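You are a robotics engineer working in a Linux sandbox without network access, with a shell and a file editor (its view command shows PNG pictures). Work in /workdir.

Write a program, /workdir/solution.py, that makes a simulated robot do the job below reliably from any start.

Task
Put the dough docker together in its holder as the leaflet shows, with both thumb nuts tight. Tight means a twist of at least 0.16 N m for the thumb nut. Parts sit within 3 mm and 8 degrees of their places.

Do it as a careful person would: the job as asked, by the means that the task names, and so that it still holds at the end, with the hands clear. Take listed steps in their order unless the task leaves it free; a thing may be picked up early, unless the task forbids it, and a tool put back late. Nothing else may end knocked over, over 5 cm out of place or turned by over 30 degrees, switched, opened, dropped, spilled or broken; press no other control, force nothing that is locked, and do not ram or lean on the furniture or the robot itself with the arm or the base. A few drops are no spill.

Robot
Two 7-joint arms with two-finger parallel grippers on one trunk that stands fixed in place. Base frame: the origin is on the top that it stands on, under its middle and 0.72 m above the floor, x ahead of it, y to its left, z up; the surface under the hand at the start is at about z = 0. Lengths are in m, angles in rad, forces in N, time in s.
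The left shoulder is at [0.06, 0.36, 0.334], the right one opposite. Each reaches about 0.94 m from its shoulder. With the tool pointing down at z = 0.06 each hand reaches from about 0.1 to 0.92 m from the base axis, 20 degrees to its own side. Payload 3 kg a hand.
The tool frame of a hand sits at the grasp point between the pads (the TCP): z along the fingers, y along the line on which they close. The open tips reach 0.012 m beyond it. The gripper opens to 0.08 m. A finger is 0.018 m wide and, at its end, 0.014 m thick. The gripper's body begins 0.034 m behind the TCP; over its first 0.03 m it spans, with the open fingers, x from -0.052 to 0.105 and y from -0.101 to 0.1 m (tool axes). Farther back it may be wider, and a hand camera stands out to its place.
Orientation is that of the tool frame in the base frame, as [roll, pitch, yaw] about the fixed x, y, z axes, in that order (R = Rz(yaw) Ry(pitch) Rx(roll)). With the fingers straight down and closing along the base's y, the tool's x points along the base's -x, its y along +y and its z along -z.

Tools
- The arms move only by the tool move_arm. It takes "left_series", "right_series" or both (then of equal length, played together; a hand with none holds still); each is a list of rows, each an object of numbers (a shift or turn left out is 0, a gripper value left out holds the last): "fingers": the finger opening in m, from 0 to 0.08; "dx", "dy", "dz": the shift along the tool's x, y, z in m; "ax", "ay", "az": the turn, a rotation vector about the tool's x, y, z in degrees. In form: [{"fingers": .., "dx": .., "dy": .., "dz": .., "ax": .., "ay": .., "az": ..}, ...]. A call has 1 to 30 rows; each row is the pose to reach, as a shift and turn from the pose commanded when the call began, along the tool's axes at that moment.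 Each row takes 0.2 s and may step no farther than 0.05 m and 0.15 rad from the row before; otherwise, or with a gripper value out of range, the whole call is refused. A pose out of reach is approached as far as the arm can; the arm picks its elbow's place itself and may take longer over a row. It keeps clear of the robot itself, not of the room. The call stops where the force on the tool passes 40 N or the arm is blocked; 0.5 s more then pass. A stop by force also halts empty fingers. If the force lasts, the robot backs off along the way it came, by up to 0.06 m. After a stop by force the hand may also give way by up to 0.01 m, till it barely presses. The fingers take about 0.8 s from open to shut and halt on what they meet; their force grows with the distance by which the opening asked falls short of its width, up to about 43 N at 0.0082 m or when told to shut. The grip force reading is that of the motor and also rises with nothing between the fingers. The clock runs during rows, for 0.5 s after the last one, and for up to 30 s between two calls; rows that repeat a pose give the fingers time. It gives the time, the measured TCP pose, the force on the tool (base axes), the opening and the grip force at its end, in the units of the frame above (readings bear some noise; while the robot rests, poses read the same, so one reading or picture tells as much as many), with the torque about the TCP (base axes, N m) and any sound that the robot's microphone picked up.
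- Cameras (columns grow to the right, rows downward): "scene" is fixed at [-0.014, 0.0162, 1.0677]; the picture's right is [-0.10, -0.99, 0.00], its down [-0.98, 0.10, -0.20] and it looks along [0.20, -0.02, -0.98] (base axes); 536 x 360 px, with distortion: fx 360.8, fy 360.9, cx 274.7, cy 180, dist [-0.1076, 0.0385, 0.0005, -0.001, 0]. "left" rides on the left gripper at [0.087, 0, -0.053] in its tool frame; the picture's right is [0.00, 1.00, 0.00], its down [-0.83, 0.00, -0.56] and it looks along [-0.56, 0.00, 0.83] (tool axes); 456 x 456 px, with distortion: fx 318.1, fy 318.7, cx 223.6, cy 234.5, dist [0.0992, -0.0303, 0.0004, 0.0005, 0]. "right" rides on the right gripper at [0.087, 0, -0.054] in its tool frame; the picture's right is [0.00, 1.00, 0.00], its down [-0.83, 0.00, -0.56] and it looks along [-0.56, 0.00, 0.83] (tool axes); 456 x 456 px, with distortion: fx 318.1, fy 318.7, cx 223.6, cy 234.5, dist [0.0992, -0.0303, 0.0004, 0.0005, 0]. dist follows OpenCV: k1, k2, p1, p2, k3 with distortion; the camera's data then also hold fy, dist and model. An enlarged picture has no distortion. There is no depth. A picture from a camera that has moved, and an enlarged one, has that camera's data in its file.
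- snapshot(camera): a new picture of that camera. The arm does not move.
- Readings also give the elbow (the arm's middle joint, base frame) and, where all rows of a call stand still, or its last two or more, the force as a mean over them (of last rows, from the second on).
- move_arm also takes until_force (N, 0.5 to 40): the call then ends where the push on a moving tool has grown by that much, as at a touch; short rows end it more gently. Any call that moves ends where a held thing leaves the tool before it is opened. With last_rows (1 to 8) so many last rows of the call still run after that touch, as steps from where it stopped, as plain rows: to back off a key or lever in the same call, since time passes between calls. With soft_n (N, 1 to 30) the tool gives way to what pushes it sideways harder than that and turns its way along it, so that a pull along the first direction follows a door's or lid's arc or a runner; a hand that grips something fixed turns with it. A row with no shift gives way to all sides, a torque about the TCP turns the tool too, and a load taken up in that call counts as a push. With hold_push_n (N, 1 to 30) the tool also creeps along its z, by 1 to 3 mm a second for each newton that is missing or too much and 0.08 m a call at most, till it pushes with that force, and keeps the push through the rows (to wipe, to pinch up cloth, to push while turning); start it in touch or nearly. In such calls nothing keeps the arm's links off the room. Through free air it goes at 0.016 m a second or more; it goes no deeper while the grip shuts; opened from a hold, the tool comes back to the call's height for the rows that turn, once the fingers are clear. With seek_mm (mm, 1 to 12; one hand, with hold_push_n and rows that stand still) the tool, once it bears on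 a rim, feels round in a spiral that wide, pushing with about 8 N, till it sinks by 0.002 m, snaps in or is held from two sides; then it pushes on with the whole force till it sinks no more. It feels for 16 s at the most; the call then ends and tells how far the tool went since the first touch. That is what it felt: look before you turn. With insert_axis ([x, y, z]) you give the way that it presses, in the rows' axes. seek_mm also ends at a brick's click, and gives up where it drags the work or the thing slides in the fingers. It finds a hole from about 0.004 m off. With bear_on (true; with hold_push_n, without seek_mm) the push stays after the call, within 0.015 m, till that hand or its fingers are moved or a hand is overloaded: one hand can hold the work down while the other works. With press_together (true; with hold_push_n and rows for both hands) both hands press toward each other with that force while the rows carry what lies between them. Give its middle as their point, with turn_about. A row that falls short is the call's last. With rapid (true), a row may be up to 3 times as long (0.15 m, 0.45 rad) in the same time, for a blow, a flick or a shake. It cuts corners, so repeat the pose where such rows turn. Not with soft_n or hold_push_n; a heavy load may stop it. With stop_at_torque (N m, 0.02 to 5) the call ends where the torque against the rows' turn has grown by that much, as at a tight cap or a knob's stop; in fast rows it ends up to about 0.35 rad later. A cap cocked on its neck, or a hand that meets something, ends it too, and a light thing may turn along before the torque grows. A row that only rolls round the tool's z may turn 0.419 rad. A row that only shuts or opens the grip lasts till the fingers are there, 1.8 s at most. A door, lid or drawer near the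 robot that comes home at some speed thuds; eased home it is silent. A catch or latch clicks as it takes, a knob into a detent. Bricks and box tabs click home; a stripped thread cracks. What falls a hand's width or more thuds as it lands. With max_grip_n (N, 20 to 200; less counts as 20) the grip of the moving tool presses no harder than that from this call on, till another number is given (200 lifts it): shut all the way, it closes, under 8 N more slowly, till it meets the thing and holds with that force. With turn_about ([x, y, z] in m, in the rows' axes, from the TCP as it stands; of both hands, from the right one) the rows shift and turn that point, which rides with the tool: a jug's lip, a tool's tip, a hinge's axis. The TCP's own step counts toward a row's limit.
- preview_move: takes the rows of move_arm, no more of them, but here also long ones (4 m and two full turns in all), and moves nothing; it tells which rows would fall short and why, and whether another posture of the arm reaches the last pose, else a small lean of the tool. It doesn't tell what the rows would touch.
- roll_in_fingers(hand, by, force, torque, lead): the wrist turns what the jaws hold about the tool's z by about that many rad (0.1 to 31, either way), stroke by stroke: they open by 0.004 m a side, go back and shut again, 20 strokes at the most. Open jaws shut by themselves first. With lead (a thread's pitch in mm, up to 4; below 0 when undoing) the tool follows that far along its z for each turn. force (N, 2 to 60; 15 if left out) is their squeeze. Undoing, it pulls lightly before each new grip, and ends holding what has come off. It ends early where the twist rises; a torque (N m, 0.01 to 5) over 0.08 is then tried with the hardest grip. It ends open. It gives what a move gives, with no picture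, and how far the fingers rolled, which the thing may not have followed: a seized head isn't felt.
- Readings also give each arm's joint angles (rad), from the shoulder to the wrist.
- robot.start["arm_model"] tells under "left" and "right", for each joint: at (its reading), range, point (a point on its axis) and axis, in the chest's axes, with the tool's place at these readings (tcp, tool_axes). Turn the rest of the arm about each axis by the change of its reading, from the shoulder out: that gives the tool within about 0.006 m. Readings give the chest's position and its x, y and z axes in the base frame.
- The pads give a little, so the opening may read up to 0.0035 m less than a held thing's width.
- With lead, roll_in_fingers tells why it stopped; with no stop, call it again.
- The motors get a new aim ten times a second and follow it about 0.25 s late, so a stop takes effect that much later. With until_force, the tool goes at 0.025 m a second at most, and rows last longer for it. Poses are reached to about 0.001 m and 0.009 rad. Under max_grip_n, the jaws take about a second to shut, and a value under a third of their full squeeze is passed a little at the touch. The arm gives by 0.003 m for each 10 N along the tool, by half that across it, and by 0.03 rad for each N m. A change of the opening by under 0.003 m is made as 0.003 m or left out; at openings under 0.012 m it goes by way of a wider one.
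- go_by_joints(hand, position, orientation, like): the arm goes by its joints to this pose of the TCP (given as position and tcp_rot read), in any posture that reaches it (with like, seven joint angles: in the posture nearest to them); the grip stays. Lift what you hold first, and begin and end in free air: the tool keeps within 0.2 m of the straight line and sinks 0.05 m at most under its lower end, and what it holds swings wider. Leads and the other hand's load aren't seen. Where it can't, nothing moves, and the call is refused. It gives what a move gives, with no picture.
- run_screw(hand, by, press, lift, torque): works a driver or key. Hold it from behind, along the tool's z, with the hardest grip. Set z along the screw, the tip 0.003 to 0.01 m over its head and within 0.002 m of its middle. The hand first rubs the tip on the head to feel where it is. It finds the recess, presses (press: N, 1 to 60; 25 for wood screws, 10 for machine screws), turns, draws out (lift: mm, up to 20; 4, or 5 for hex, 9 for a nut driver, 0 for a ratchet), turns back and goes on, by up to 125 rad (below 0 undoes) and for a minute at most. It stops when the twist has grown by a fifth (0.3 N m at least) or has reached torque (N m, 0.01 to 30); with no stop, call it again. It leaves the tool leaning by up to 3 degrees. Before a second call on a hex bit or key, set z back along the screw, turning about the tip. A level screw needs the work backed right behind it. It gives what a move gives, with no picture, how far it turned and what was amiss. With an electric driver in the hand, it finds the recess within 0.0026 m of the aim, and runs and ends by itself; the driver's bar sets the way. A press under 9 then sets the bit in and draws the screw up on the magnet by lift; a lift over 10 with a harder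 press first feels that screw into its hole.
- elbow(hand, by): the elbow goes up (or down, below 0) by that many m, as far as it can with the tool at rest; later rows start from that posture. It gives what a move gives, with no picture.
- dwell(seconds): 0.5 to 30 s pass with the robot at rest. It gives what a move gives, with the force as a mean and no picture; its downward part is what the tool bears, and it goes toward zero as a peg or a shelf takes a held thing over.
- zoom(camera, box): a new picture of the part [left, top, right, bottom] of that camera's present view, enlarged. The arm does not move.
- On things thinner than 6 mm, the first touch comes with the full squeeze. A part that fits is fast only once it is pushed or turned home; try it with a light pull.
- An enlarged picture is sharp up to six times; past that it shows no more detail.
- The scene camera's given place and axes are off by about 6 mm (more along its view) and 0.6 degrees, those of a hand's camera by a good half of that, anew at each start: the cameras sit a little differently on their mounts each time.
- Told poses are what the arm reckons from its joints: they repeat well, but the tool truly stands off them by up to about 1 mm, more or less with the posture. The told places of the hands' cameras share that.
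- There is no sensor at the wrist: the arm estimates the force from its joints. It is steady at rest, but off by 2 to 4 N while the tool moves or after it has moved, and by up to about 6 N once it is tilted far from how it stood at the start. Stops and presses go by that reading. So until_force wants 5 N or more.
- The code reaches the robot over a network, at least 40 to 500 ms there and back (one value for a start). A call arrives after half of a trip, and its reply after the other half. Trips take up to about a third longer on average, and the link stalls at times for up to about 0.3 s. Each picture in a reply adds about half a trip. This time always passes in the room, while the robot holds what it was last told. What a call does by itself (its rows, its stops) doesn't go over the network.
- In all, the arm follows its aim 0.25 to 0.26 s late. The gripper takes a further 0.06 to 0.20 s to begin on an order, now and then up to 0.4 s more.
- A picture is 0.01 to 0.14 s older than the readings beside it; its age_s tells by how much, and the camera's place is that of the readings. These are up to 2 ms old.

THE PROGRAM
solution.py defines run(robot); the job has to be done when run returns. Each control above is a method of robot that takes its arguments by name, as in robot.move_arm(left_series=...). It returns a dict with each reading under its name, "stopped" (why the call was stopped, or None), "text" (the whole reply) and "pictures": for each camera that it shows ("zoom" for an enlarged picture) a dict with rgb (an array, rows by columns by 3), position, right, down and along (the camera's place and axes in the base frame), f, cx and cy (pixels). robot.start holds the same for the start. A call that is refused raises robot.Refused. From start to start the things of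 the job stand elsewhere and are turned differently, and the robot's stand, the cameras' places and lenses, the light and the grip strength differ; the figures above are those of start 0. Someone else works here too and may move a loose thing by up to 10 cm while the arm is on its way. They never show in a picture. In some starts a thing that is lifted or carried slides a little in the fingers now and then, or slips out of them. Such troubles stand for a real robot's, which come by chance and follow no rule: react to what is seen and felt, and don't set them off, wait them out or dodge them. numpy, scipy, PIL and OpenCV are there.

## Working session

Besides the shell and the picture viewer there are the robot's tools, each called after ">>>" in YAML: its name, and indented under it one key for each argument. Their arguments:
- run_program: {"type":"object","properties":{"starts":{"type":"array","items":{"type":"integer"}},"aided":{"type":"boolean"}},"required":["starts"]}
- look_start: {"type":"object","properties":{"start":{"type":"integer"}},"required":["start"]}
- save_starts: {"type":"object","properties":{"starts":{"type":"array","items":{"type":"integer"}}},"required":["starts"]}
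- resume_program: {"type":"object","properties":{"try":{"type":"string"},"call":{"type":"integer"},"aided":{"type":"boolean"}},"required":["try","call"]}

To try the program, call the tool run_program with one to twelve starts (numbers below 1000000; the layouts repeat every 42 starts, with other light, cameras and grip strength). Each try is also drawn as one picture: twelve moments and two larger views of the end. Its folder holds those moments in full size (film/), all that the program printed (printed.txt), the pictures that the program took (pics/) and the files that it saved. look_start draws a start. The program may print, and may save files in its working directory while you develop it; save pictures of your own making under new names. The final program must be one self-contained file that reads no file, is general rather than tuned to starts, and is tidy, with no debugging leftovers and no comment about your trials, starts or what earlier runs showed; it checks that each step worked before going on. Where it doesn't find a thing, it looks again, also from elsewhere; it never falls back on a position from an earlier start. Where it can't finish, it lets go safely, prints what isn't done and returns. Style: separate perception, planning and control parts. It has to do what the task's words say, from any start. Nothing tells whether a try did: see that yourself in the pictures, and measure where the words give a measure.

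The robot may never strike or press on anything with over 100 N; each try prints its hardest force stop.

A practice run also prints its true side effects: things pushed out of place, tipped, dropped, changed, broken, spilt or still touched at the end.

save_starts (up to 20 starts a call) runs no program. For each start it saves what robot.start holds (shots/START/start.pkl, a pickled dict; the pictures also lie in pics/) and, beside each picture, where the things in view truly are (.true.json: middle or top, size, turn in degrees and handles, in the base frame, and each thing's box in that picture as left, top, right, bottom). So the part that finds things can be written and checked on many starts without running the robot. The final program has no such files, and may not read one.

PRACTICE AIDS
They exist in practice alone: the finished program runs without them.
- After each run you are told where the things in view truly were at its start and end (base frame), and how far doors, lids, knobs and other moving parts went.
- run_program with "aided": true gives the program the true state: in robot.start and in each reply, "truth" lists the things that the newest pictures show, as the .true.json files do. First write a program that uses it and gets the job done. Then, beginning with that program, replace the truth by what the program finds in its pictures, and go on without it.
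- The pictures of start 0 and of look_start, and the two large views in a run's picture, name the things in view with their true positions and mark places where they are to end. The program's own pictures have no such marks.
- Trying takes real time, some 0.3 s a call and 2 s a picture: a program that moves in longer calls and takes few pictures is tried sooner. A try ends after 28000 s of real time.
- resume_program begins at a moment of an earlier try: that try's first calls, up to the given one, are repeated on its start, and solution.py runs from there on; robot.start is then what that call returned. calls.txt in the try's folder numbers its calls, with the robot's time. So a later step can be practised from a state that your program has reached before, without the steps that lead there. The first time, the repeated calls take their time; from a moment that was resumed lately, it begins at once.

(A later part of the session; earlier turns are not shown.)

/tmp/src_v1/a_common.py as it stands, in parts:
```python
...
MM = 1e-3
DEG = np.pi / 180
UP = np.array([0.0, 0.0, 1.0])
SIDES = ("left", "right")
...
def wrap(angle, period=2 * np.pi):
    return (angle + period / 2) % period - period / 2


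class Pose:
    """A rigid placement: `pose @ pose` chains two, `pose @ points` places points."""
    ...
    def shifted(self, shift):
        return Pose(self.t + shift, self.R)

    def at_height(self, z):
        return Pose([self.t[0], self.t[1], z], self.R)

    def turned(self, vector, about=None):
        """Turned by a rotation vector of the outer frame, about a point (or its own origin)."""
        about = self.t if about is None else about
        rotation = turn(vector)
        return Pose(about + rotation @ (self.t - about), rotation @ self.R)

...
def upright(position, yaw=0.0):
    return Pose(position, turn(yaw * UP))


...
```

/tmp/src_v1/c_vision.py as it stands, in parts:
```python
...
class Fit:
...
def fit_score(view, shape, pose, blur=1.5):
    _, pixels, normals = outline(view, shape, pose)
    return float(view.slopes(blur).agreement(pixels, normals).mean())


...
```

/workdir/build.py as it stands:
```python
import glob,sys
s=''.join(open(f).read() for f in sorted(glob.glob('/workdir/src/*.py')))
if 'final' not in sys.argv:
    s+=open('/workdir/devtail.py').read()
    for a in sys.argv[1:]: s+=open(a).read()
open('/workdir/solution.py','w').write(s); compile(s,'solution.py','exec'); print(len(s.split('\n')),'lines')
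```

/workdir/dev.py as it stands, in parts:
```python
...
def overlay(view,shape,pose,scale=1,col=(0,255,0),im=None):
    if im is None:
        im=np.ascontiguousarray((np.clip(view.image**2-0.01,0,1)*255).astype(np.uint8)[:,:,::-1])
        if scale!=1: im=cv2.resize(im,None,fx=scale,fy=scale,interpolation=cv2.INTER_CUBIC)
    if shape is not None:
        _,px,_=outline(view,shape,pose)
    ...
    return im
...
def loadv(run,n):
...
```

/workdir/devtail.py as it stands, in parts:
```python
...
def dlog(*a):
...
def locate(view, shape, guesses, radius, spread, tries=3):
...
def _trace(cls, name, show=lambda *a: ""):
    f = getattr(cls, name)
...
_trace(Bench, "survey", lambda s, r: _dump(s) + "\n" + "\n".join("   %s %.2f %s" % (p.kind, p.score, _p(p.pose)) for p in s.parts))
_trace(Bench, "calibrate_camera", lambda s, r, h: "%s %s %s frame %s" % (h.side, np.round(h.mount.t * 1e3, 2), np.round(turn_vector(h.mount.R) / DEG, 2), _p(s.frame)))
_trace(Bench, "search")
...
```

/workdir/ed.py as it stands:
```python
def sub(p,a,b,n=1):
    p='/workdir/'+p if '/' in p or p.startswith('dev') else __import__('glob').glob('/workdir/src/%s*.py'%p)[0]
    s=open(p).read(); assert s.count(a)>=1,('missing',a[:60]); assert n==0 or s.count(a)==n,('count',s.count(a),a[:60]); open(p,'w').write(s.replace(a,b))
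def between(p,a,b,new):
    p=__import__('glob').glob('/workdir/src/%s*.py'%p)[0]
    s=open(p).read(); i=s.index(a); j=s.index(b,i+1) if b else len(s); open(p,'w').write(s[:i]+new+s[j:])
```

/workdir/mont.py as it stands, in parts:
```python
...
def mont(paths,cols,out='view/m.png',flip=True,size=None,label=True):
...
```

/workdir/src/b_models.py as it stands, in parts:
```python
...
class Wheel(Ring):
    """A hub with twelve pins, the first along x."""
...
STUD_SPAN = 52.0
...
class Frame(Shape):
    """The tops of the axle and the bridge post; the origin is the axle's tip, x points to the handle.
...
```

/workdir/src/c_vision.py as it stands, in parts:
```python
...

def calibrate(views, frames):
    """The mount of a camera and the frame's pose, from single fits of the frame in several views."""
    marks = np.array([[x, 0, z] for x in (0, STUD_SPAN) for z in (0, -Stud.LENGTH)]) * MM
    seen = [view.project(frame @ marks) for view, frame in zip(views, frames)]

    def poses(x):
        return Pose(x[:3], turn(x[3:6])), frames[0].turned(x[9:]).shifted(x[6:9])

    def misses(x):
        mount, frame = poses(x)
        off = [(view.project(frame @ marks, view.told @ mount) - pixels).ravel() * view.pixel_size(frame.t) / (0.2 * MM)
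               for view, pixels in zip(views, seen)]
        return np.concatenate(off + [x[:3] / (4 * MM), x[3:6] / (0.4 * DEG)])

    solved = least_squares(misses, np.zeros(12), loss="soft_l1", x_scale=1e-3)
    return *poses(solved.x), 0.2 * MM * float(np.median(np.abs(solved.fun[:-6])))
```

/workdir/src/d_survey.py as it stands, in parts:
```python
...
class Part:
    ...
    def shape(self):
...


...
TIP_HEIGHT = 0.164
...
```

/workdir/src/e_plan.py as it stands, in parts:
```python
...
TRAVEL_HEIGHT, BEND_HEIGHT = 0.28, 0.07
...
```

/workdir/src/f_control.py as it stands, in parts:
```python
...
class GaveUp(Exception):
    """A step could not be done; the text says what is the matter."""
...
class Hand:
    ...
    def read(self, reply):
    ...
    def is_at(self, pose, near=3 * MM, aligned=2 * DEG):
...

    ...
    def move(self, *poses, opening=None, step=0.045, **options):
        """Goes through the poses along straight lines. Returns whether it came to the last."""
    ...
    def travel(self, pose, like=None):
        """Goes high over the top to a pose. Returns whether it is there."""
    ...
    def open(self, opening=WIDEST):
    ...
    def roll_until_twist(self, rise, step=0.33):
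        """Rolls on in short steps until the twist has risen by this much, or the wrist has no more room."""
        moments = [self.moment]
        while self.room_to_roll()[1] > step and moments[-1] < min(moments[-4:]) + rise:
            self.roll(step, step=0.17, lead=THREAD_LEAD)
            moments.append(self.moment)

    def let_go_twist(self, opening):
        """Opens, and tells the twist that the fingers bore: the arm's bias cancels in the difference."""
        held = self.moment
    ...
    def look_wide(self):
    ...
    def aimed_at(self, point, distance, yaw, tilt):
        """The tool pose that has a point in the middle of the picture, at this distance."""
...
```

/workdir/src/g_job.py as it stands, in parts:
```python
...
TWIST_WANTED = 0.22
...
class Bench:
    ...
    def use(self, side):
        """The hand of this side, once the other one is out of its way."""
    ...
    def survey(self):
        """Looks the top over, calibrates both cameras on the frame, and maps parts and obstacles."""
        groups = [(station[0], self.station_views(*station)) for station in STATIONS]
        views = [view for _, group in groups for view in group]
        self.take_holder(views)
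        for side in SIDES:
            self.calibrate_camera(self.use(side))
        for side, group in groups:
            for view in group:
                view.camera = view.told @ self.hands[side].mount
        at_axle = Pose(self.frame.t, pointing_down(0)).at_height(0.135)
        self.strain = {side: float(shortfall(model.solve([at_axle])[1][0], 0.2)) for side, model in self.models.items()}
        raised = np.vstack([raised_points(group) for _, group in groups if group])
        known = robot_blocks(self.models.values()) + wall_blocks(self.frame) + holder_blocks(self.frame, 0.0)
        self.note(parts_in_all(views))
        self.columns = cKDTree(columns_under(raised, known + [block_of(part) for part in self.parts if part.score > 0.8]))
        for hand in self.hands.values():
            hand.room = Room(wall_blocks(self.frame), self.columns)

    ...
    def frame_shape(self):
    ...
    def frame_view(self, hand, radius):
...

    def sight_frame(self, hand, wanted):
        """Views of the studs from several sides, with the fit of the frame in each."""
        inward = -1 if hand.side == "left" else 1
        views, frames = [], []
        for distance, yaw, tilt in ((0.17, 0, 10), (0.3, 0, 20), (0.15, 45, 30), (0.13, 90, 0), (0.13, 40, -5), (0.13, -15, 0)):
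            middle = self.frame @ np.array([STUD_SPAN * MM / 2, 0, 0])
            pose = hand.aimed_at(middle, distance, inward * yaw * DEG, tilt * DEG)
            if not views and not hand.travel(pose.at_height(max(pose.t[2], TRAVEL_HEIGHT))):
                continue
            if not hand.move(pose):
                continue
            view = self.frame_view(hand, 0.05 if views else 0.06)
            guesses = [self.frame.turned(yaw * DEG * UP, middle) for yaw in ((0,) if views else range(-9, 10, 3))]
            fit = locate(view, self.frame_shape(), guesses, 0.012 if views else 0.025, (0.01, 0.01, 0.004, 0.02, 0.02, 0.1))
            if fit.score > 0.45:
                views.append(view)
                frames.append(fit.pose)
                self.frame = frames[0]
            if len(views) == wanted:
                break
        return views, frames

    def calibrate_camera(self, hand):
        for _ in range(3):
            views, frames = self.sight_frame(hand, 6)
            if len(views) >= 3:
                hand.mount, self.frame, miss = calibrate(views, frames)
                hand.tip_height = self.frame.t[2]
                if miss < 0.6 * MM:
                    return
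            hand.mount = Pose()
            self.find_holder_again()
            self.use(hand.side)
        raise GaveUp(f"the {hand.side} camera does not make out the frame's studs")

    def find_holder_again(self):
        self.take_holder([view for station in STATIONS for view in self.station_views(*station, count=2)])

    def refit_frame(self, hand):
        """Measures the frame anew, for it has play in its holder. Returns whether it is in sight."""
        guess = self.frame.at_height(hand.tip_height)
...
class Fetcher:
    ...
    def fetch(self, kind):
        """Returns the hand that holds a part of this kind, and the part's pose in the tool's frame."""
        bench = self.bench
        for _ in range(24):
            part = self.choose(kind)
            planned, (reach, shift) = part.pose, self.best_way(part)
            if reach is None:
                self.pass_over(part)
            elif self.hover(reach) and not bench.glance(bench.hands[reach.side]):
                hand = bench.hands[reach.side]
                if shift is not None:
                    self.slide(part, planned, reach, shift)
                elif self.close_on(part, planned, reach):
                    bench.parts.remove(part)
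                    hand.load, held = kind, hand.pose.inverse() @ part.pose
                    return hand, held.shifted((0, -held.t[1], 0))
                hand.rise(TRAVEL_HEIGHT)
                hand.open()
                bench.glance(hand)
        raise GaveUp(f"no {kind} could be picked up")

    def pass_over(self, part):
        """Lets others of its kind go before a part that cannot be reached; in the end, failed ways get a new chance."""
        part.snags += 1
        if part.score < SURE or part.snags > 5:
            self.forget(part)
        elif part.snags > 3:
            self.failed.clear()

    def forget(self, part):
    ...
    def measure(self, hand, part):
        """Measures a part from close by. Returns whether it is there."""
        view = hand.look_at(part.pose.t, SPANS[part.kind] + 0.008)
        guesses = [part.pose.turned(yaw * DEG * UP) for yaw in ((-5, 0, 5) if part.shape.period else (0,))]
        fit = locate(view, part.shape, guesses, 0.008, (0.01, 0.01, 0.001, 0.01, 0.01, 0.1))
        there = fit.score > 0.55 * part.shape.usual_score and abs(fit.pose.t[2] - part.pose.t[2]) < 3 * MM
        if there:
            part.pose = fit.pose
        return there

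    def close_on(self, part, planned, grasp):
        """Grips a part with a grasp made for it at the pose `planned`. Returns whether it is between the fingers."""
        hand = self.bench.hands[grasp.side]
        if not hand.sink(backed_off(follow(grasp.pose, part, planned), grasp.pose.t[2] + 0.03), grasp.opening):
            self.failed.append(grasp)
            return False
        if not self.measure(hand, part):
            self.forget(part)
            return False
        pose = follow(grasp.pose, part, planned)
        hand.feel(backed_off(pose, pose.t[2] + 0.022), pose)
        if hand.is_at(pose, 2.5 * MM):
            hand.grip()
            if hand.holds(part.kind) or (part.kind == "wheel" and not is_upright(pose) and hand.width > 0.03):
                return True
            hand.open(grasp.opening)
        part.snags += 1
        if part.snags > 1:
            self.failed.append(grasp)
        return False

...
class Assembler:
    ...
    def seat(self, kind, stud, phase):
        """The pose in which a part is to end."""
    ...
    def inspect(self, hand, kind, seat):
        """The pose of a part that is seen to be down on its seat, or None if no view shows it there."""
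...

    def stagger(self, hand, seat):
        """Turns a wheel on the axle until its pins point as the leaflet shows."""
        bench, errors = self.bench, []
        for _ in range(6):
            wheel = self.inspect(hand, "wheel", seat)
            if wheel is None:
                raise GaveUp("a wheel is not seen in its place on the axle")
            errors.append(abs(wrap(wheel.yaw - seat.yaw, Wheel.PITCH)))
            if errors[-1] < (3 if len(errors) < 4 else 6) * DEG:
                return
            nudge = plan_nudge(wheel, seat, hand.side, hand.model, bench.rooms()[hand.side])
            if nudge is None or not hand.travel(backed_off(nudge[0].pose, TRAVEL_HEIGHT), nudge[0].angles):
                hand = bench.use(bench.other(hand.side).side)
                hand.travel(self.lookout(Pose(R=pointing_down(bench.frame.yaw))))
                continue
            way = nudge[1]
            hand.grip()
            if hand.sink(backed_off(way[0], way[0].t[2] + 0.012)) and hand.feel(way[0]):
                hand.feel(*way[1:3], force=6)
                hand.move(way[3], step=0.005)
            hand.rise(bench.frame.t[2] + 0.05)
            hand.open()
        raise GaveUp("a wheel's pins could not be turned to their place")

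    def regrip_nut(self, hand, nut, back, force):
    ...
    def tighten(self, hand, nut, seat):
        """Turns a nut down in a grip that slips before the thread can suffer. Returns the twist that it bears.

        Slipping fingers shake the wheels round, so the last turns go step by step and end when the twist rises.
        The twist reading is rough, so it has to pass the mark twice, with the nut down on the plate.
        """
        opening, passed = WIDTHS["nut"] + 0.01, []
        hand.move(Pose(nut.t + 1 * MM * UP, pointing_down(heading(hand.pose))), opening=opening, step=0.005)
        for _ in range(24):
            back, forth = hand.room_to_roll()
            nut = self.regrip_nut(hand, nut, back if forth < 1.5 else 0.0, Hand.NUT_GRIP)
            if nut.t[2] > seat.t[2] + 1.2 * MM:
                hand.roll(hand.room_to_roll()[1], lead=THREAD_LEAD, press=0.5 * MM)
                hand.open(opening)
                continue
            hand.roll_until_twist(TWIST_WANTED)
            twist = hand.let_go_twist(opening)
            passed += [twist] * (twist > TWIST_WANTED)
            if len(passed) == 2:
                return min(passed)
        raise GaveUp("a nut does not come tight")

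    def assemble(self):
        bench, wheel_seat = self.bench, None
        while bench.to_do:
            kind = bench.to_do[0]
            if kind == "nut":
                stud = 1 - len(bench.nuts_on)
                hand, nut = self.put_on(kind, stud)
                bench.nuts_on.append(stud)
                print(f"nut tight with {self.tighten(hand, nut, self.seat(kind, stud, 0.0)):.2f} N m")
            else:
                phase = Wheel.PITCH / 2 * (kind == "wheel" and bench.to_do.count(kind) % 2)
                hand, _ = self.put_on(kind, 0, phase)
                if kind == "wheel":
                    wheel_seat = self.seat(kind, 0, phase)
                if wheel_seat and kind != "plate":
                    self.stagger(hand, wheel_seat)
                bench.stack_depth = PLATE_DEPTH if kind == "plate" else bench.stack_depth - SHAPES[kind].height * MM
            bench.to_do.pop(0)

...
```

```bash
cd /workdir && python3 - <<'EOF'
from ed import *
between('g','''    def sight_frame(self''','''    def find_holder_again''','''    def sight_frame(self, hand, wanted):
        """Views of the studs from several sides, with the fit of the frame in each."""
        inward = -1 if hand.side == "left" else 1
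        views, frames = [], []
        for distance, yaw, tilt in ((0.17, 0, 10), (0.3, 0, 20), (0.15, 45, 30), (0.13, 90, 0), (0.13, 40, -5), (0.13, -15, 0)):
            middle = self.frame @ np.array([STUD_SPAN * MM / 2, 0, 0])
            pose = hand.aimed_at(middle, distance, inward * yaw * DEG, tilt * DEG)
            if not views and not hand.travel(pose.at_height(max(pose.t[2], TRAVEL_HEIGHT))):
                continue
            if not hand.move(pose):
                continue
            view = self.frame_view(hand, 0.05 if views else 0.06)
            fit = find_frame(view, self.frame_shape(), self.frame, (0.012,) if views else (0.025, 0.012))
            if fit.score > 0.4:
                views.append(view)
                frames.append(fit.pose)
                self.frame = frames[0]
            if len(views) == wanted:
                break
        return views, frames

    def calibrate_camera(self, hand):
        """Finds how a hand's camera sits on its mount. Returns the frame as that hand then sees it, or None."""
        hand.mount = Pose()
        views, frames = self.sight_frame(hand, 6)
        if len(views) < 3:
            return None
        hand.mount, self.frame, miss = calibrate(views, frames)
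        hand.tip_height = self.frame.t[2]
        return self.frame if miss < 0.6 * MM else None

    def calibrate_cameras(self):
        for _ in range(3):
            left, right = (self.calibrate_camera(self.use(side)) for side in SIDES)
            if left and right and np.linalg.norm(left.t - right.t) < 4 * MM:
                return
            self.find_holder_again()
        raise GaveUp("the cameras do not agree on where the frame's studs are")

''')
sub('g','''        for side in SIDES:
            self.calibrate_camera(self.use(side))
''','''        self.calibrate_cameras()
''')
sub('c','''def calibrate(views, frames):''','''def find_frame(view, shape, guess, radii):
    """A fit of the frame, sought within one radius after the other; its score is that of the stud that fits worse."""
    for radius in radii:
        middle = guess @ np.array([STUD_SPAN * MM / 2, 0, 0])
        guesses = [guess.turned(yaw * DEG * UP, middle) for yaw in range(-12, 13, 3)]
        guess = locate(view, shape, guesses, radius, (0.01, 0.01, 0.004, 0.02, 0.02, 0.1)).pose
    return Fit(guess, min(fit_score(view, stud, guess @ Pose(at * MM)) for stud, at in shape.studs))


def calibrate(views, frames):''')
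# measure / close_on
sub('g','''        there = fit.score > 0.55 * part.shape.usual_score and abs(fit.pose.t[2] - part.pose.t[2]) < 3 * MM
''','''        moved = fit.pose.t - part.pose.t
        least = 0.35 if np.linalg.norm(moved) < 3 * MM else 0.55
        there = fit.score > least * part.shape.usual_score and abs(moved[2]) < 3 * MM
''')
sub('g','''        if not self.measure(hand, part):
            self.forget(part)
''','''        if not self.measure(hand, part):
            self.failed.append(grasp)
            self.forget(part)
''')
sub('g','''        part.snags += 1
        if part.snags > 1:
            self.failed.append(grasp)
        return False
''','''        part.snags += 1
        if part.snags > 1 or not (hand.stopped or hand.is_at(pose, 0.005)):
            self.failed.append(grasp)
        return False
''')
EOF
cat > t17.py <<'EOF'
from dev import *
import re,time
rng=np.random.default_rng(0)
for run in sorted(glob.glob('runs/02[1]_start*')):
    run=run[5:]
    log=open('runs/%s/dev.log'%run).read()
    F=re.findall(r'#(\d+) fit Frame (\S+) \[(.*?)\] y(\S+)',log)[:12]
    out=[]
    for i,(n,sc,t,y) in enumerate(F):
        v=loadv(run,int(n)); P=upright(np.array(t.split(','),float)*MM,float(y)*DEG)
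        P=upright(P@np.array([0.052,0,0])-(0.052,0,0))
        if i in (0,6):
            for k in range(3):
                G=upright(P.t+rng.uniform(-0.014,0.014,3),rng.uniform(-6,6)*DEG).at_height(TIP_HEIGHT)
                f=find_frame(v,Frame(),G,(0.025,0.012)); out.append('[%.2f y%.1f]'%(f.score,f.pose.yaw/DEG))
        else:
            f=find_frame(v,Frame(),P.shifted(rng.uniform(-0.004,0.004,3)),(0.012,)); out.append('%.2f/%.0f'%(f.score,f.pose.yaw/DEG))
    print(run,' '.join(out))
EOF
python3 t17.py; grep -n "put_on\|best_way" runs/021_start1/dev.log | grep -v ">> best" | tail -8 | cut -c1-200
```

```text
021_start1 [0.79 y0.3] [0.78 y0.3] [0.79 y0.3] 0.64/0 0.64/0 0.69/0 0.69/0 0.81/0 [0.77 y-0.3] [0.77 y-0.3] [0.77 y-0.3] 0.62/-0 0.52/-0 0.68/-0 0.70/-0 0.80/-0
021_start11 [0.74 y0.3] [0.74 y0.3] [0.73 y0.3] 0.61/0 0.57/0 0.59/0 0.69/0 0.81/0 [0.78 y0.3] [0.78 y0.3] [0.78 y0.3] 0.60/0 0.59/0 0.70/0 0.70/0 0.78/0
021_start16 [0.70 y-0.9] [0.70 y-0.9] [0.71 y-0.9] 0.60/-1 0.61/-1 0.45/-3 0.69/-1 0.53/-1 [0.70 y-0.1] [0.70 y-0.1] [0.69 y-0.1] 0.57/-0 0.60/0 0.68/-0 0.51/-0 0.75/-0
021_start21 [0.62 y-0.1] [0.61 y-0.1] [0.62 y-0.1] 0.59/-0 0.55/-0 0.38/-2 0.59/-0 0.70/-0 [0.65 y-0.3] [0.64 y-0.3] [0.65 y-0.3] 0.56/-0 0.54/-0 0.64/0 0.60/-0 0.70/-0
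021_start3 [0.80 y0.0] [0.80 y0.0] [0.80 y0.0] 0.68/0 0.59/0 0.66/0 0.77/0 0.85/0 [0.75 y0.2] [0.77 y0.3] [0.76 y0.2] 0.64/0 0.47/0 0.71/-0 0.58/-0 0.80/0
021_start34 [0.66 y0.1] [0.65 y0.1] [0.66 y0.1] 0.58/0 0.62/0 0.71/-0 0.70/0 0.74/-0 [0.67 y0.1] [0.66 y0.1] [0.67 y0.1] 0.59/-0 0.63/-0 0.59/-0 0.60/-0 0.74/0
021_start4 [0.79 y0.0] [0.79 y0.0] [0.79 y0.0] 0.65/0 0.53/0 0.63/0 0.68/0 0.84/0 [0.81 y0.0] [0.81 y0.0] [0.81 y0.0] 0.66/-0 0.55/-0 0.79/0 0.64/0 0.79/0
021_start5 [0.74 y-0.4] [0.74 y-0.4] [0.74 y-0.4] 0.57/-0 0.58/-0 0.72/-0 0.65/-0 0.81/-0 [0.69 y-0.1] [0.70 y-0.1] [0.70 y-0.0] 0.60/-0 0.62/-0 0.71/-0 0.58/-0 0.77/0
021_start6 [0.76 y-0.2] [0.76 y-0.2] [0.76 y-0.2] 0.69/-0 0.61/-0 0.68/-0 0.65/-0 0.77/-0 [0.69 y0.3] [0.70 y0.3] [0.69 y0.3] 0.60/0 0.50/0 0.63/-0 0.65/0 0.79/0
537: 705.3 >> put_on ['spacer', 0, 0.0]
539: 705.3 << best_way spacer [363.8, -249.6, 10.0] y0.0 l0.0 -> left [363.8, -249.6, 13.5] h-0.0 t0.0 o34 w22 cost 0.26 None
570: 749.3 << put_on 
576: 749.3 >> put_on ['wheel', 0, 0.2617993877991494]
578: 749.3 << best_way wheel [577.3, 286.2, 9.0] y3.4 l0.0 -> left [577.3, 286.2, 13.5] h-11.6 t0.0 o69 w57 cost 0.01 None
605: 776.9 << put_on 
611: 776.9 >> put_on ['collar', 0, 0.0]
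636: 827.9 << best_way collar [211.3, 116.8, 9.0] y0.0 l0.0 -> right [209.3, 138.3, 15.3] h180.0 t14.0 o80 w25 cost 0.92 None
```

```bash
cd /workdir && python3 - <<'EOF'
from ed import *
between('c','''def find_frame(''','''def calibrate(views''','''def find_frame(view, shape, guess, rough):
    """A fit of the frame near a guess that is good or `rough`; its score is that of the stud that fits worse."""
    yaws = np.arange(-12, 13, 3) * DEG if rough else (0.0,)
    for radius in (0.025, 0.012) if rough else (0.012,):
        middle = guess @ np.array([STUD_SPAN * MM / 2, 0, 0])
        guesses = [guess.turned(yaw * UP, middle) for yaw in yaws]
        guess = locate(view, shape, guesses, radius, (0.01, 0.01, 0.004, 0.02, 0.02, 0.1)).pose
    return Fit(guess, min(fit_score(view, stud, guess @ Pose(at * MM)) for stud, at in shape.studs))


''')
sub('g','''self.frame, (0.012,) if views else (0.025, 0.012))''','''self.frame, rough=not views)''')
EOF
sed -n 611,660p runs/021_start1/dev.log | sed 's/ q \[[^]]*\]//' | cut -c1-200; grep -n "slipped\|Slip" runs/021_start1/printed.txt;  grep -n "collar" runs/021_start1/dev.log | head -30 | cut -c1-200
```

```text
 776.9 >> put_on ['collar', 0, 0.0]
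 776.9 >> search ['collar']
 779.0 #432 move l [278.9, 69.7, 280.5] h0.4 t0.2 w80.0 F [0.9, -2.5, -0.2] Mz -0.13   
 780.9 #433 go_b l [267.9, 219.8, 360.7] h0.0 t29.9 w80.0 F [-0.1, -0.9, 1.2] Mz -0.12   
 782.2 #435 move l [313.3, 219.2, 359.7] h-0.1 t30.0 w80.0 F [-0.5, -2.4, -1.0] Mz 0.17   
 783.4 #437 move l [267.7, 264.1, 359.9] h0.0 t29.9 w80.0 F [-1.0, -2.9, 0.3] Mz -0.13   
 788.6 #439 go_b l [489.9, -19.9, 375.6] h-0.0 t15.1 w80.0 F [-0.2, -1.4, 0.5] Mz -0.11   
 790.5 #441 move l [533.8, -21.3, 375.9] h0.2 t14.8 w80.0 F [0.2, -1.2, 1.1] Mz -0.14   
 791.7 #443 move l [489.4, 24.9, 375.6] h-0.3 t15.1 w80.0 F [2.0, -1.7, 0.9] Mz 0.22   
 796.7 #445 go_b l [490.4, 217.9, 375.0] h-0.1 t15.1 w80.0 F [-0.5, -0.7, 1.0] Mz -0.14   
 798.5 #447 move l [533.6, 221.9, 377.2] h-0.1 t15.0 w80.0 F [0.5, -2.6, 0.4] Mz -0.07   
 800.4 #449 move l [489.5, 263.1, 374.2] h0.0 t14.9 w80.0 F [-0.1, -0.1, 0.1] Mz 0.07   
 807.5 #451 go_b l [-179.1, 774.6, 479.9] h119.8 t-0.1 w80.0 F [1.3, 0.0, 1.2] Mz -0.01   
 813.1 #452 go_b r [267.6, -40.3, 360.2] h-0.1 t30.1 w80.0 F [-1.6, -0.5, 0.1] Mz -0.11   
 814.3 #454 move r [313.1, -40.9, 358.9] h-0.1 t30.2 w80.0 F [-3.0, -0.5, 1.2] Mz -0.03   
 815.6 #456 move r [267.5, 4.6, 359.9] h0.4 t29.6 w80.0 F [-0.8, -0.6, 0.5] Mz -0.07   
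 815.6 news [('collar', 0.38, '[211.3, 116.8, 9.0] y0.0 l0.0')] gone []
 819.8 #458 go_b r [268.0, -281.1, 359.5] h0.0 t29.7 w80.0 F [-2.8, 1.0, 0.6] Mz 0.0   
 820.8 #460 move r [312.0, -280.2, 359.0] h0.1 t30.4 w80.0 F [-4.3, -0.8, 0.9] Mz -0.12   
 822.0 #462 move r [268.7, -235.2, 360.1] h-0.2 t30.0 w80.0 F [-1.8, -1.5, 0.1] Mz -0.18   
 825.6 #464 go_b r [489.8, -280.4, 375.1] h-0.2 t15.0 w80.0 F [-3.8, -1.3, 0.6] Mz -0.08   
 826.5 #466 move r [534.2, -280.8, 375.5] h0.3 t14.9 w80.0 F [-2.2, -0.8, 0.3] Mz -0.04   
 827.9 #468 move r [489.4, -235.7, 374.8] h-0.0 t15.1 w80.0 F [-2.5, -0.6, 1.0] Mz -0.01   
 827.9 << search 
 827.9 >> best_way []
 827.9 << best_way collar [211.3, 116.8, 9.0] y0.0 l0.0 -> right [209.3, 138.3, 15.3] h180.0 t14.0 o80 w25 cost 0.92 None
 836.1 #470 go_b r [195.5, 138.6, 279.5] h180.0 t14.0 w80.0 F [-2.0, -1.4, 0.8] Mz 0.12   
 841.7 #472 move r [201.9, 138.3, 45.8] h179.9 t13.9 w80.0 F [-3.0, -0.9, 0.5] Mz 0.03   
 841.7 #473 fit collar 0.17 [207.7, 115.8, 9.3] y0.5 l0.1 d [-3.6, -1.0, 0.3]
 843.7 #474 move r [195.4, 137.7, 279.9] h179.9 t13.8 w80.0 F [-0.2, -3.6, -2.5] Mz 0.06   
 844.5 #475 move r [195.6, 137.9, 279.6] h179.9 t13.9 w80.0 F [-0.2, -3.5, -2.5] Mz 0.06   
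 844.5 >> search ['collar']
 849.3 #477 go_b r [267.9, -40.6, 360.1] h-0.1 t30.1 w80.0 F [-2.4, -0.9, -0.2] Mz -0.18   
 850.3 #479 move r [312.5, -40.5, 359.4] h-0.0 t30.2 w80.0 F [-1.3, 0.4, 0.9] Mz 0.03   
 851.4 #481 move r [267.4, 3.8, 359.6] h0.5 t29.5 w80.0 F [-0.9, -0.1, 0.7] Mz -0.04   
 855.6 #483 go_b r [267.7, -281.3, 360.2] h-0.1 t30.0 w80.0 F [-1.4, 1.2, 0.0] Mz 0.03   
 856.8 #485 move r [313.2, -280.2, 359.3] h0.1 t30.2 w80.0 F [-2.6, -0.9, 0.3] Mz -0.19   
 858.0 #487 move r [267.2, -235.3, 359.1] h0.1 t30.0 w80.0 F [-2.7, -0.9, -0.1] Mz -0.06   
 861.8 #489 go_b r [489.8, -280.4, 375.2] h0.1 t15.1 w80.0 F [-1.3, -1.4, 0.2] Mz -0.17   
 862.8 #491 move r [533.8, -281.1, 374.9] h0.1 t15.0 w80.0 F [-4.1, -0.2, -0.2] Mz 0.08   
 863.9 #493 move r [490.0, -235.0, 375.5] h0.0 t14.8 w80.0 F [-1.5, -1.6, 0.2] Mz -0.11   
 871.3 #495 go_b r [-179.9, -775.9, 479.9] h-120.0 t0.2 w80.0 F [-2.9, -1.4, 0.4] Mz -0.19   
 877.1 #496 go_b l [267.5, 219.0, 360.3] h0.1 t29.9 w80.0 F [0.1, -2.6, 1.6] Mz -0.06   
 878.2 #498 move l [313.0, 220.2, 360.2] h0.1 t30.0 w80.0 F [0.0, -0.6, -0.2] Mz 0.07   
 879.4 #500 move l [267.5, 264.0, 359.6] h0.1 t29.8 w80.0 F [1.0, -3.8, 0.6] Mz -0.2   
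 883.4 #502 go_b l [489.7, 219.5, 375.8] h-0.0 t15.0 w80.0 F [-0.7, -2.0, 0.4] Mz 0.09   
 884.4 #504 move l [533.9, 219.6, 375.3] h0.1 t15.0 w80.0 F [-0.6, -0.8, 0.9] Mz 0.02   
 885.6 #506 move l [489.3, 264.5, 376.3] h0.1 t14.7 w80.0 F [1.6, -1.6, 0.8] Mz -0.11   
 890.6 #508 go_b l [489.9, -19.6, 375.8] h-0.1 t14.9 w80.0 F [-1.6, -1.3, 0.8] Mz -0.09   
 892.3 #510 move l [534.4, -21.1, 375.0] h0.3 t14.9 w80.0 F [1.0, -2.1, 0.6] Mz 0.05   
1:the collar slipped out of the right hand
2:the wheel slipped out of the right hand
63:   collar 1.01 [188.8, -21.3, 9.0] y0.1 l0.0
71:   collar 0.93 [220.4, 101.6, 9.0] y0.1 l0.0
74:  82.4 >> put_on ['collar', 0, 0.0]
76:  82.4 << best_way collar [220.4, 101.6, 9.0] y0.1 l0.0 -> right [220.4, 101.6, 13.5] h-0.0 t0.0 o37 w25 cost 0.66 None
80: 115.1 #73 fit collar 0.94 [221.1, 101.8, 9.3] y0.4 l0.2 d [1.0, 0.4, 0.3]
87: 123.4 >> search ['collar']
109: 168.7 << best_way collar [190.7, -21.6, 9.0] y-0.0 l0.0 -> left [190.7, -21.6, 13.5] h-45.0 t0.0 o37 w25 cost 0.39 None
112: 182.8 #120 fit collar 0.94 [191.0, -20.5, 9.3] y-0.1 l0.2 d [1.5, 0.1, 0.3]
119: 190.4 #126 fit collar 0.93 [320.3, 72.0, 276.0] y46.1 l0.1 d [-0.3, 0.7, 0.0]
123: 193.3 #128 fit collar 0.92 [279.7, 70.8, 187.7] y47.0 l0.4 d [0.3, 0.0, 0.5]
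132: 200.3 #134 fit collar 0.72 [279.4, 70.9, 27.9] y0.2 l0.1 d [-0.9, -0.1, 1.7]
133: 200.3 #134 fit collar 0.72 [279.6, 70.9, 27.3] y0.1 l0.2 d [-0.7, -0.1, 2.6]
134: 200.3 #134 fit collar 0.72 [279.2, 70.9, 28.4] y0.2 l0.1 d [-1.1, -0.1, 0.7]
611: 776.9 >> put_on ['collar', 0, 0.0]
612: 776.9 >> search ['collar']
627: 815.6 news [('collar', 0.38, '[211.3, 116.8, 9.0] y0.0 l0.0')] gone []
636: 827.9 << best_way collar [211.3, 116.8, 9.0] y0.0 l0.0 -> right [209.3, 138.3, 15.3] h180.0 t14.0 o80 w25 cost 0.92 None
639: 841.7 #473 fit collar 0.17 [207.7, 115.8, 9.3] y0.5 l0.1 d [-3.6, -1.0, 0.3]
642: 844.5 >> search ['collar']
```

```bash
cd /workdir && sed -n 74,88p runs/021_start1/dev.log | sed 's/ q \[[^]]*\]//' | cut -c1-200; python3 -c "
from dev import *
ims=[overlay(loadv('021_start1',n),None,None) for n in (71,73,434,457,471,473)]
mont(ims,3,flip=False)
print([t for t in loadv('021_start1',473).truth if 'collar' in t['name']])
"
```

```text
  82.4 >> put_on ['collar', 0, 0.0]
  82.4 >> best_way []
  82.4 << best_way collar [220.4, 101.6, 9.0] y0.1 l0.0 -> right [220.4, 101.6, 13.5] h-0.0 t0.0 o37 w25 cost 0.66 None
 108.0 #69 move r [316.7, 70.5, 280.3] h-15.0 t-0.2 w80.0 F [-3.3, -1.6, -0.3] Mz -0.05   
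 109.4 #70 go_b r [220.2, 101.9, 280.4] h0.2 t0.0 w80.0 F [-1.5, 0.0, 0.1] Mz -0.06   
 115.1 #72 move r [220.3, 101.1, 43.0] h-0.4 t0.1 w36.6 F [-1.8, -1.0, -0.5] Mz -0.03   
 115.1 #73 fit collar 0.94 [221.1, 101.8, 9.3] y0.4 l0.2 d [1.0, 0.4, 0.3]
 117.3 #74 move r [221.3, 102.0, 13.3] h0.1 t0.2 w36.6 F [-3.1, 0.2, 0.5] Mz 0.0 {'until_force': 8}  
 119.2 #75 move r [221.3, 102.0, 13.5] h0.1 t0.1 w22.7 F [-2.4, 0.0, 1.6] Mz 0.04   
 120.8 #76 move r [220.9, 101.2, 191.3] h-0.0 t-0.2 w11.4 F [-3.1, -0.1, 0.0] Mz -0.16  stopped in row 5 (right hand): the held thing left the tool; the commanded pose is now the measured one stopped 
 122.2 #77 move r [221.0, 101.7, 191.5] h-0.0 t-0.2 w79.5 F [-3.6, -0.7, 0.9] Mz -0.18   
 123.4 #78 move r [220.6, 100.9, 279.4] h-0.0 t-0.2 w79.5 F [-1.3, -0.1, 0.1] Mz -0.08   
 123.4 news [] gone []
 123.4 >> search ['collar']
 125.9 #80 go_b r [268.2, -41.2, 360.3] h0.1 t29.8 w79.5 F [-3.3, 1.4, 0.3] Mz 0.02   
[{'name': 'brass collar', 'centre': [0.215, 0.115, 0.012], 'size': [0.025, 0.025, 0.009], 'yaw': -123.0, 'tilt': 90, 'foot_top_z': [-0.005, 0.028]}, {'name': 'brass collar', 'centre': [0.28, 0.069, 0.024], 'size': [0.025, 0.025, 0.009], 'yaw': 114.0, 'tilt': 0, 'foot_top_z': [0.019, 0.028]}]
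```

View /workdir/view/m.png

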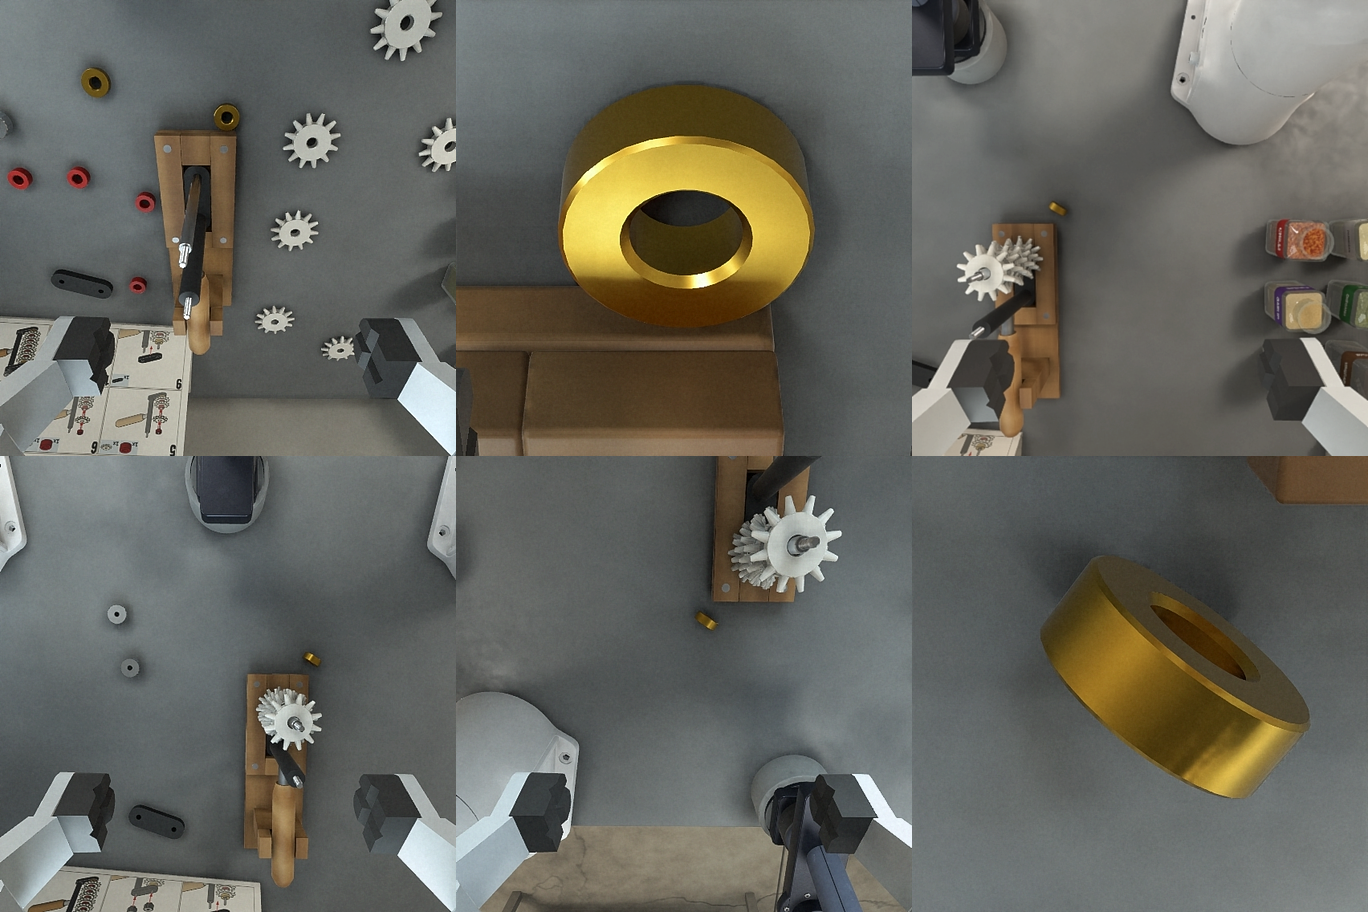

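```bash
cd /workdir && grep -H -B1 "left the tool" runs/0{15,16,17,18,19,21}_*/dev.log | sed 's/ q \[[^]]*\]//; s/ F \[[^]]*\]//; s/runs.//; s/.dev.log//' | cut -c1-135 | grep -v "^--"; grep -c slipped runs/0{18,19,21}_*/printed.txt
```

```text
016_start0- 105.4 #73 move r [153.7, 58.0, 13.4] h-15.0 t0.1 w24.0 Mz 0.22   
016_start0: 107.1 #74 move r [153.1, 57.3, 208.5] h-15.0 t0.0 w8.1 Mz 0.07  stopped in row 5 (right hand): the held thing left the tool
016_start0- 155.9 #101 move r [240.8, 175.0, 14.4] h30.8 t14.1 w56.2 Mz 0.1   
016_start0: 157.8 #102 move r [288.8, 203.9, 242.2] h30.7 t13.6 w43.5 Mz -0.08  stopped in row 7 (right hand): the held thing left the 
018_start0- 842.4 #462 move l [385.3, 180.9, 13.5] h-0.3 t0.1 w56.2 Mz 0.09   stops so far: 1
018_start0: 844.2 #463 move l [385.5, 181.1, 143.0] h-0.2 t0.0 w35.4 Mz -0.06  stopped in row 4 (left hand): the held thing left the to
019_start1- 275.2 #160 move l [144.7, 248.5, 17.2] h-62.2 t43.8 w68.5 Mz 0.19 {'until_force': 8}  stops so far: 1, the hardest at 40 N
019_start1: 277.7 #161 move l [145.0, 248.7, 19.6] h-62.2 t43.8 w35.5 Mz 0.23  stopped in row 1 (left hand): the held thing left the to
019_start1- 621.0 #364 go_b l [502.8, 240.3, 279.8] h-0.1 t44.0 w55.8 Mz -0.06   hardest press of base, trunk or arm so far: 39 N stops
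019_start1: 624.3 #365 move l [503.0, 239.7, 116.3] h-0.0 t44.3 w47.0 Mz 0.15  stopped in row 15 (left hand): the held thing left the t
019_start21- 227.4 #145 move r [303.9, 147.3, 15.5] h46.3 t14.2 w56.2 Mz 0.0   
019_start21: 229.6 #146 move r [312.9, 156.0, 280.6] h46.3 t14.0 w46.8 Mz 0.05  stopped in row 7 (right hand): the held thing left the 
019_start21- 249.3 #155 move l [339.8, 131.6, 13.7] h-56.8 t-0.2 w56.2 Mz 0.06   
019_start21: 250.9 #156 move l [339.6, 132.3, 206.2] h-56.8 t-0.5 w44.1 Mz 0.03  stopped in row 6 (left hand): the held thing left the 
019_start6- 230.9 >> put_down []
019_start6: 238.4 #152 move l [233.1, 211.4, 159.6] h-0.9 t43.9 w36.0 Mz -0.19  stopped in row 5 (left hand): the held thing left the t
019_start6- 262.8 #164 move r [288.9, 221.0, 15.3] h61.3 t14.2 w55.2 Mz -0.04   
019_start6: 264.6 #165 move r [295.5, 232.9, 139.8] h61.2 t13.8 w35.3 Mz 0.02  stopped in row 4 (right hand): the held thing left the t
021_start1- 119.2 #75 move r [221.3, 102.0, 13.5] h0.1 t0.1 w22.7 Mz 0.04   
021_start1: 120.8 #76 move r [220.9, 101.2, 191.3] h-0.0 t-0.2 w11.4 Mz -0.16  stopped in row 5 (right hand): the held thing left the t
021_start1- 673.6 #363 move r [237.1, 273.1, 279.9] h125.2 t0.1 w56.2 Mz -0.11   
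021_start1: 675.1 #364 go_b r [260.8, 240.3, 284.3] h104.8 t-0.2 w45.0 Mz -0.15  stopped (right hand): the held thing left the tool; th
021_start21- 180.1 >> lower []
021_start21: 182.0 #109 move r [231.4, 19.7, 161.6] h14.6 t14.1 w46.8 Mz 0.03 {'until_force': 8} stopped in row 5 (right hand): the hel
021_start34- 165.8 #99 move r [236.7, 75.8, 280.0] h91.2 t13.9 w56.3 Mz -0.05   
021_start34: 167.8 #100 go_b r [331.1, -8.6, 279.5] h19.6 t13.8 w35.7 Mz -0.04  stopped (right hand): the held thing left the tool; the
021_start34- 415.6 #246 move l [349.3, 96.2, 280.9] h-61.7 t-0.3 w56.3 Mz -0.02   
021_start34: 417.5 #247 go_b l [333.4, 3.1, 282.2] h-28.8 t0.0 w37.6 Mz -0.16  stopped (left hand): the held thing left the tool; the c
runs/018_start0/printed.txt:1
runs/018_start1/printed.txt:0
runs/018_start2/printed.txt:0
runs/018_start3/printed.txt:0
runs/019_start1/printed.txt:1
runs/019_start16/printed.txt:0
runs/019_start20/printed.txt:0
runs/019_start21/printed.txt:2
runs/019_start34/printed.txt:0
runs/019_start4/printed.txt:0
runs/019_start5/printed.txt:0
runs/019_start6/printed.txt:2
runs/019_start7/printed.txt:0
runs/019_start8/printed.txt:0
runs/021_start1/printed.txt:2
runs/021_start11/printed.txt:0
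runs/021_start16/printed.txt:0
runs/021_start21/printed.txt:1
runs/021_start3/printed.txt:0
runs/021_start34/printed.txt:2
runs/021_start4/printed.txt:0
runs/021_start5/printed.txt:0
runs/021_start6/printed.txt:0
```

```bash
cd /workdir && python3 - <<'EOF'
from ed import *
sub('f','''        """Rolls on in short steps until the twist has risen by this much, or the wrist has no more room."""
''','''        """Rolls on in short steps until the twist has risen by this much, or the wrist has no more room.

        Returns the angle that it rolled.
        """
''')
sub('f','''            moments.append(self.moment)

''','''            moments.append(self.moment)
        return step * (len(moments) - 1)

''')
sub('g','''        The twist reading is rough, so it has to pass the mark twice, with the nut down on the plate.
''','''        The twist reading is rough, so it has to pass the mark twice, with no long free run in between.
''')
sub('g','''seat.t[2] + 1.2 * MM:''','''seat.t[2] + 2.8 * MM:''')
sub('g','''            hand.roll_until_twist(TWIST_WANTED)
''','''            if hand.roll_until_twist(TWIST_WANTED) > 2.5:
                passed.clear()
''')
sub('g','''        for _ in range(24):
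            back, forth''','''        for _ in range(30):
            back, forth''')
between('g','''    def stagger(''','''            nudge = plan_nudge''','''    def stagger(self, hand, seat):
        """Turns a wheel on the axle until its pins point as the leaflet shows. Returns whether they are seen to."""
        bench = self.bench
        for allowed in np.array([3, 3, 3, 5, 5, 6]) * DEG:
            wheel = self.inspect(hand, "wheel", seat)
            if wheel is None or abs(wrap(wheel.yaw - seat.yaw, Wheel.PITCH)) < allowed:
                return wheel is not None
''')
sub('g','''        raise GaveUp("a wheel's pins could not be turned to their place")
''','''        return False
''')
sub('g','''                if wheel_seat and kind != "plate":
                    self.stagger(hand, wheel_seat)
''','''                if wheel_seat and kind != "plate" and not self.stagger(hand, wheel_seat) and kind != "wheel":
                    print(f"Not done: the pins of wheel {6 - bench.to_do.count('wheel')} are not seen to point as they should.")
''')
sub('devtail.py','''_trace(Bench, "calibrate_camera", lambda s, r, h:''','''_trace(Bench, "calibrate_camera", lambda s, r, h: "" if r is None else''')
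EOF
cat > hook_t.py <<'EOF'

def _tr(names=None):
    return [(t["name"].split()[-1], np.round(np.array(t["centre"]) * 1e3, 1).tolist(), round(t["yaw"], 1)) for t in (_TRUTH[0] or []) if "centre" in t and t["name"].split()[-1] in names]
_tw1 = Hand.let_go_twist
def _tw(self, o):
    r = _tw1(self, o); self.look_wide()
    dlog("T", [int(y) % 30 for z, y in sorted((c[2], y) for n, c, y in _tr(("wheel",)))], _tr(("nut",))); return r
Hand.let_go_twist = _tw
EOF
python3 build.py hook_t.py; du -sh runs; df -h /workdir | tail -1
```

```text
1958 lines
3.7G	runs
/dev/vda        252G  5.2G   76G   7% /
```

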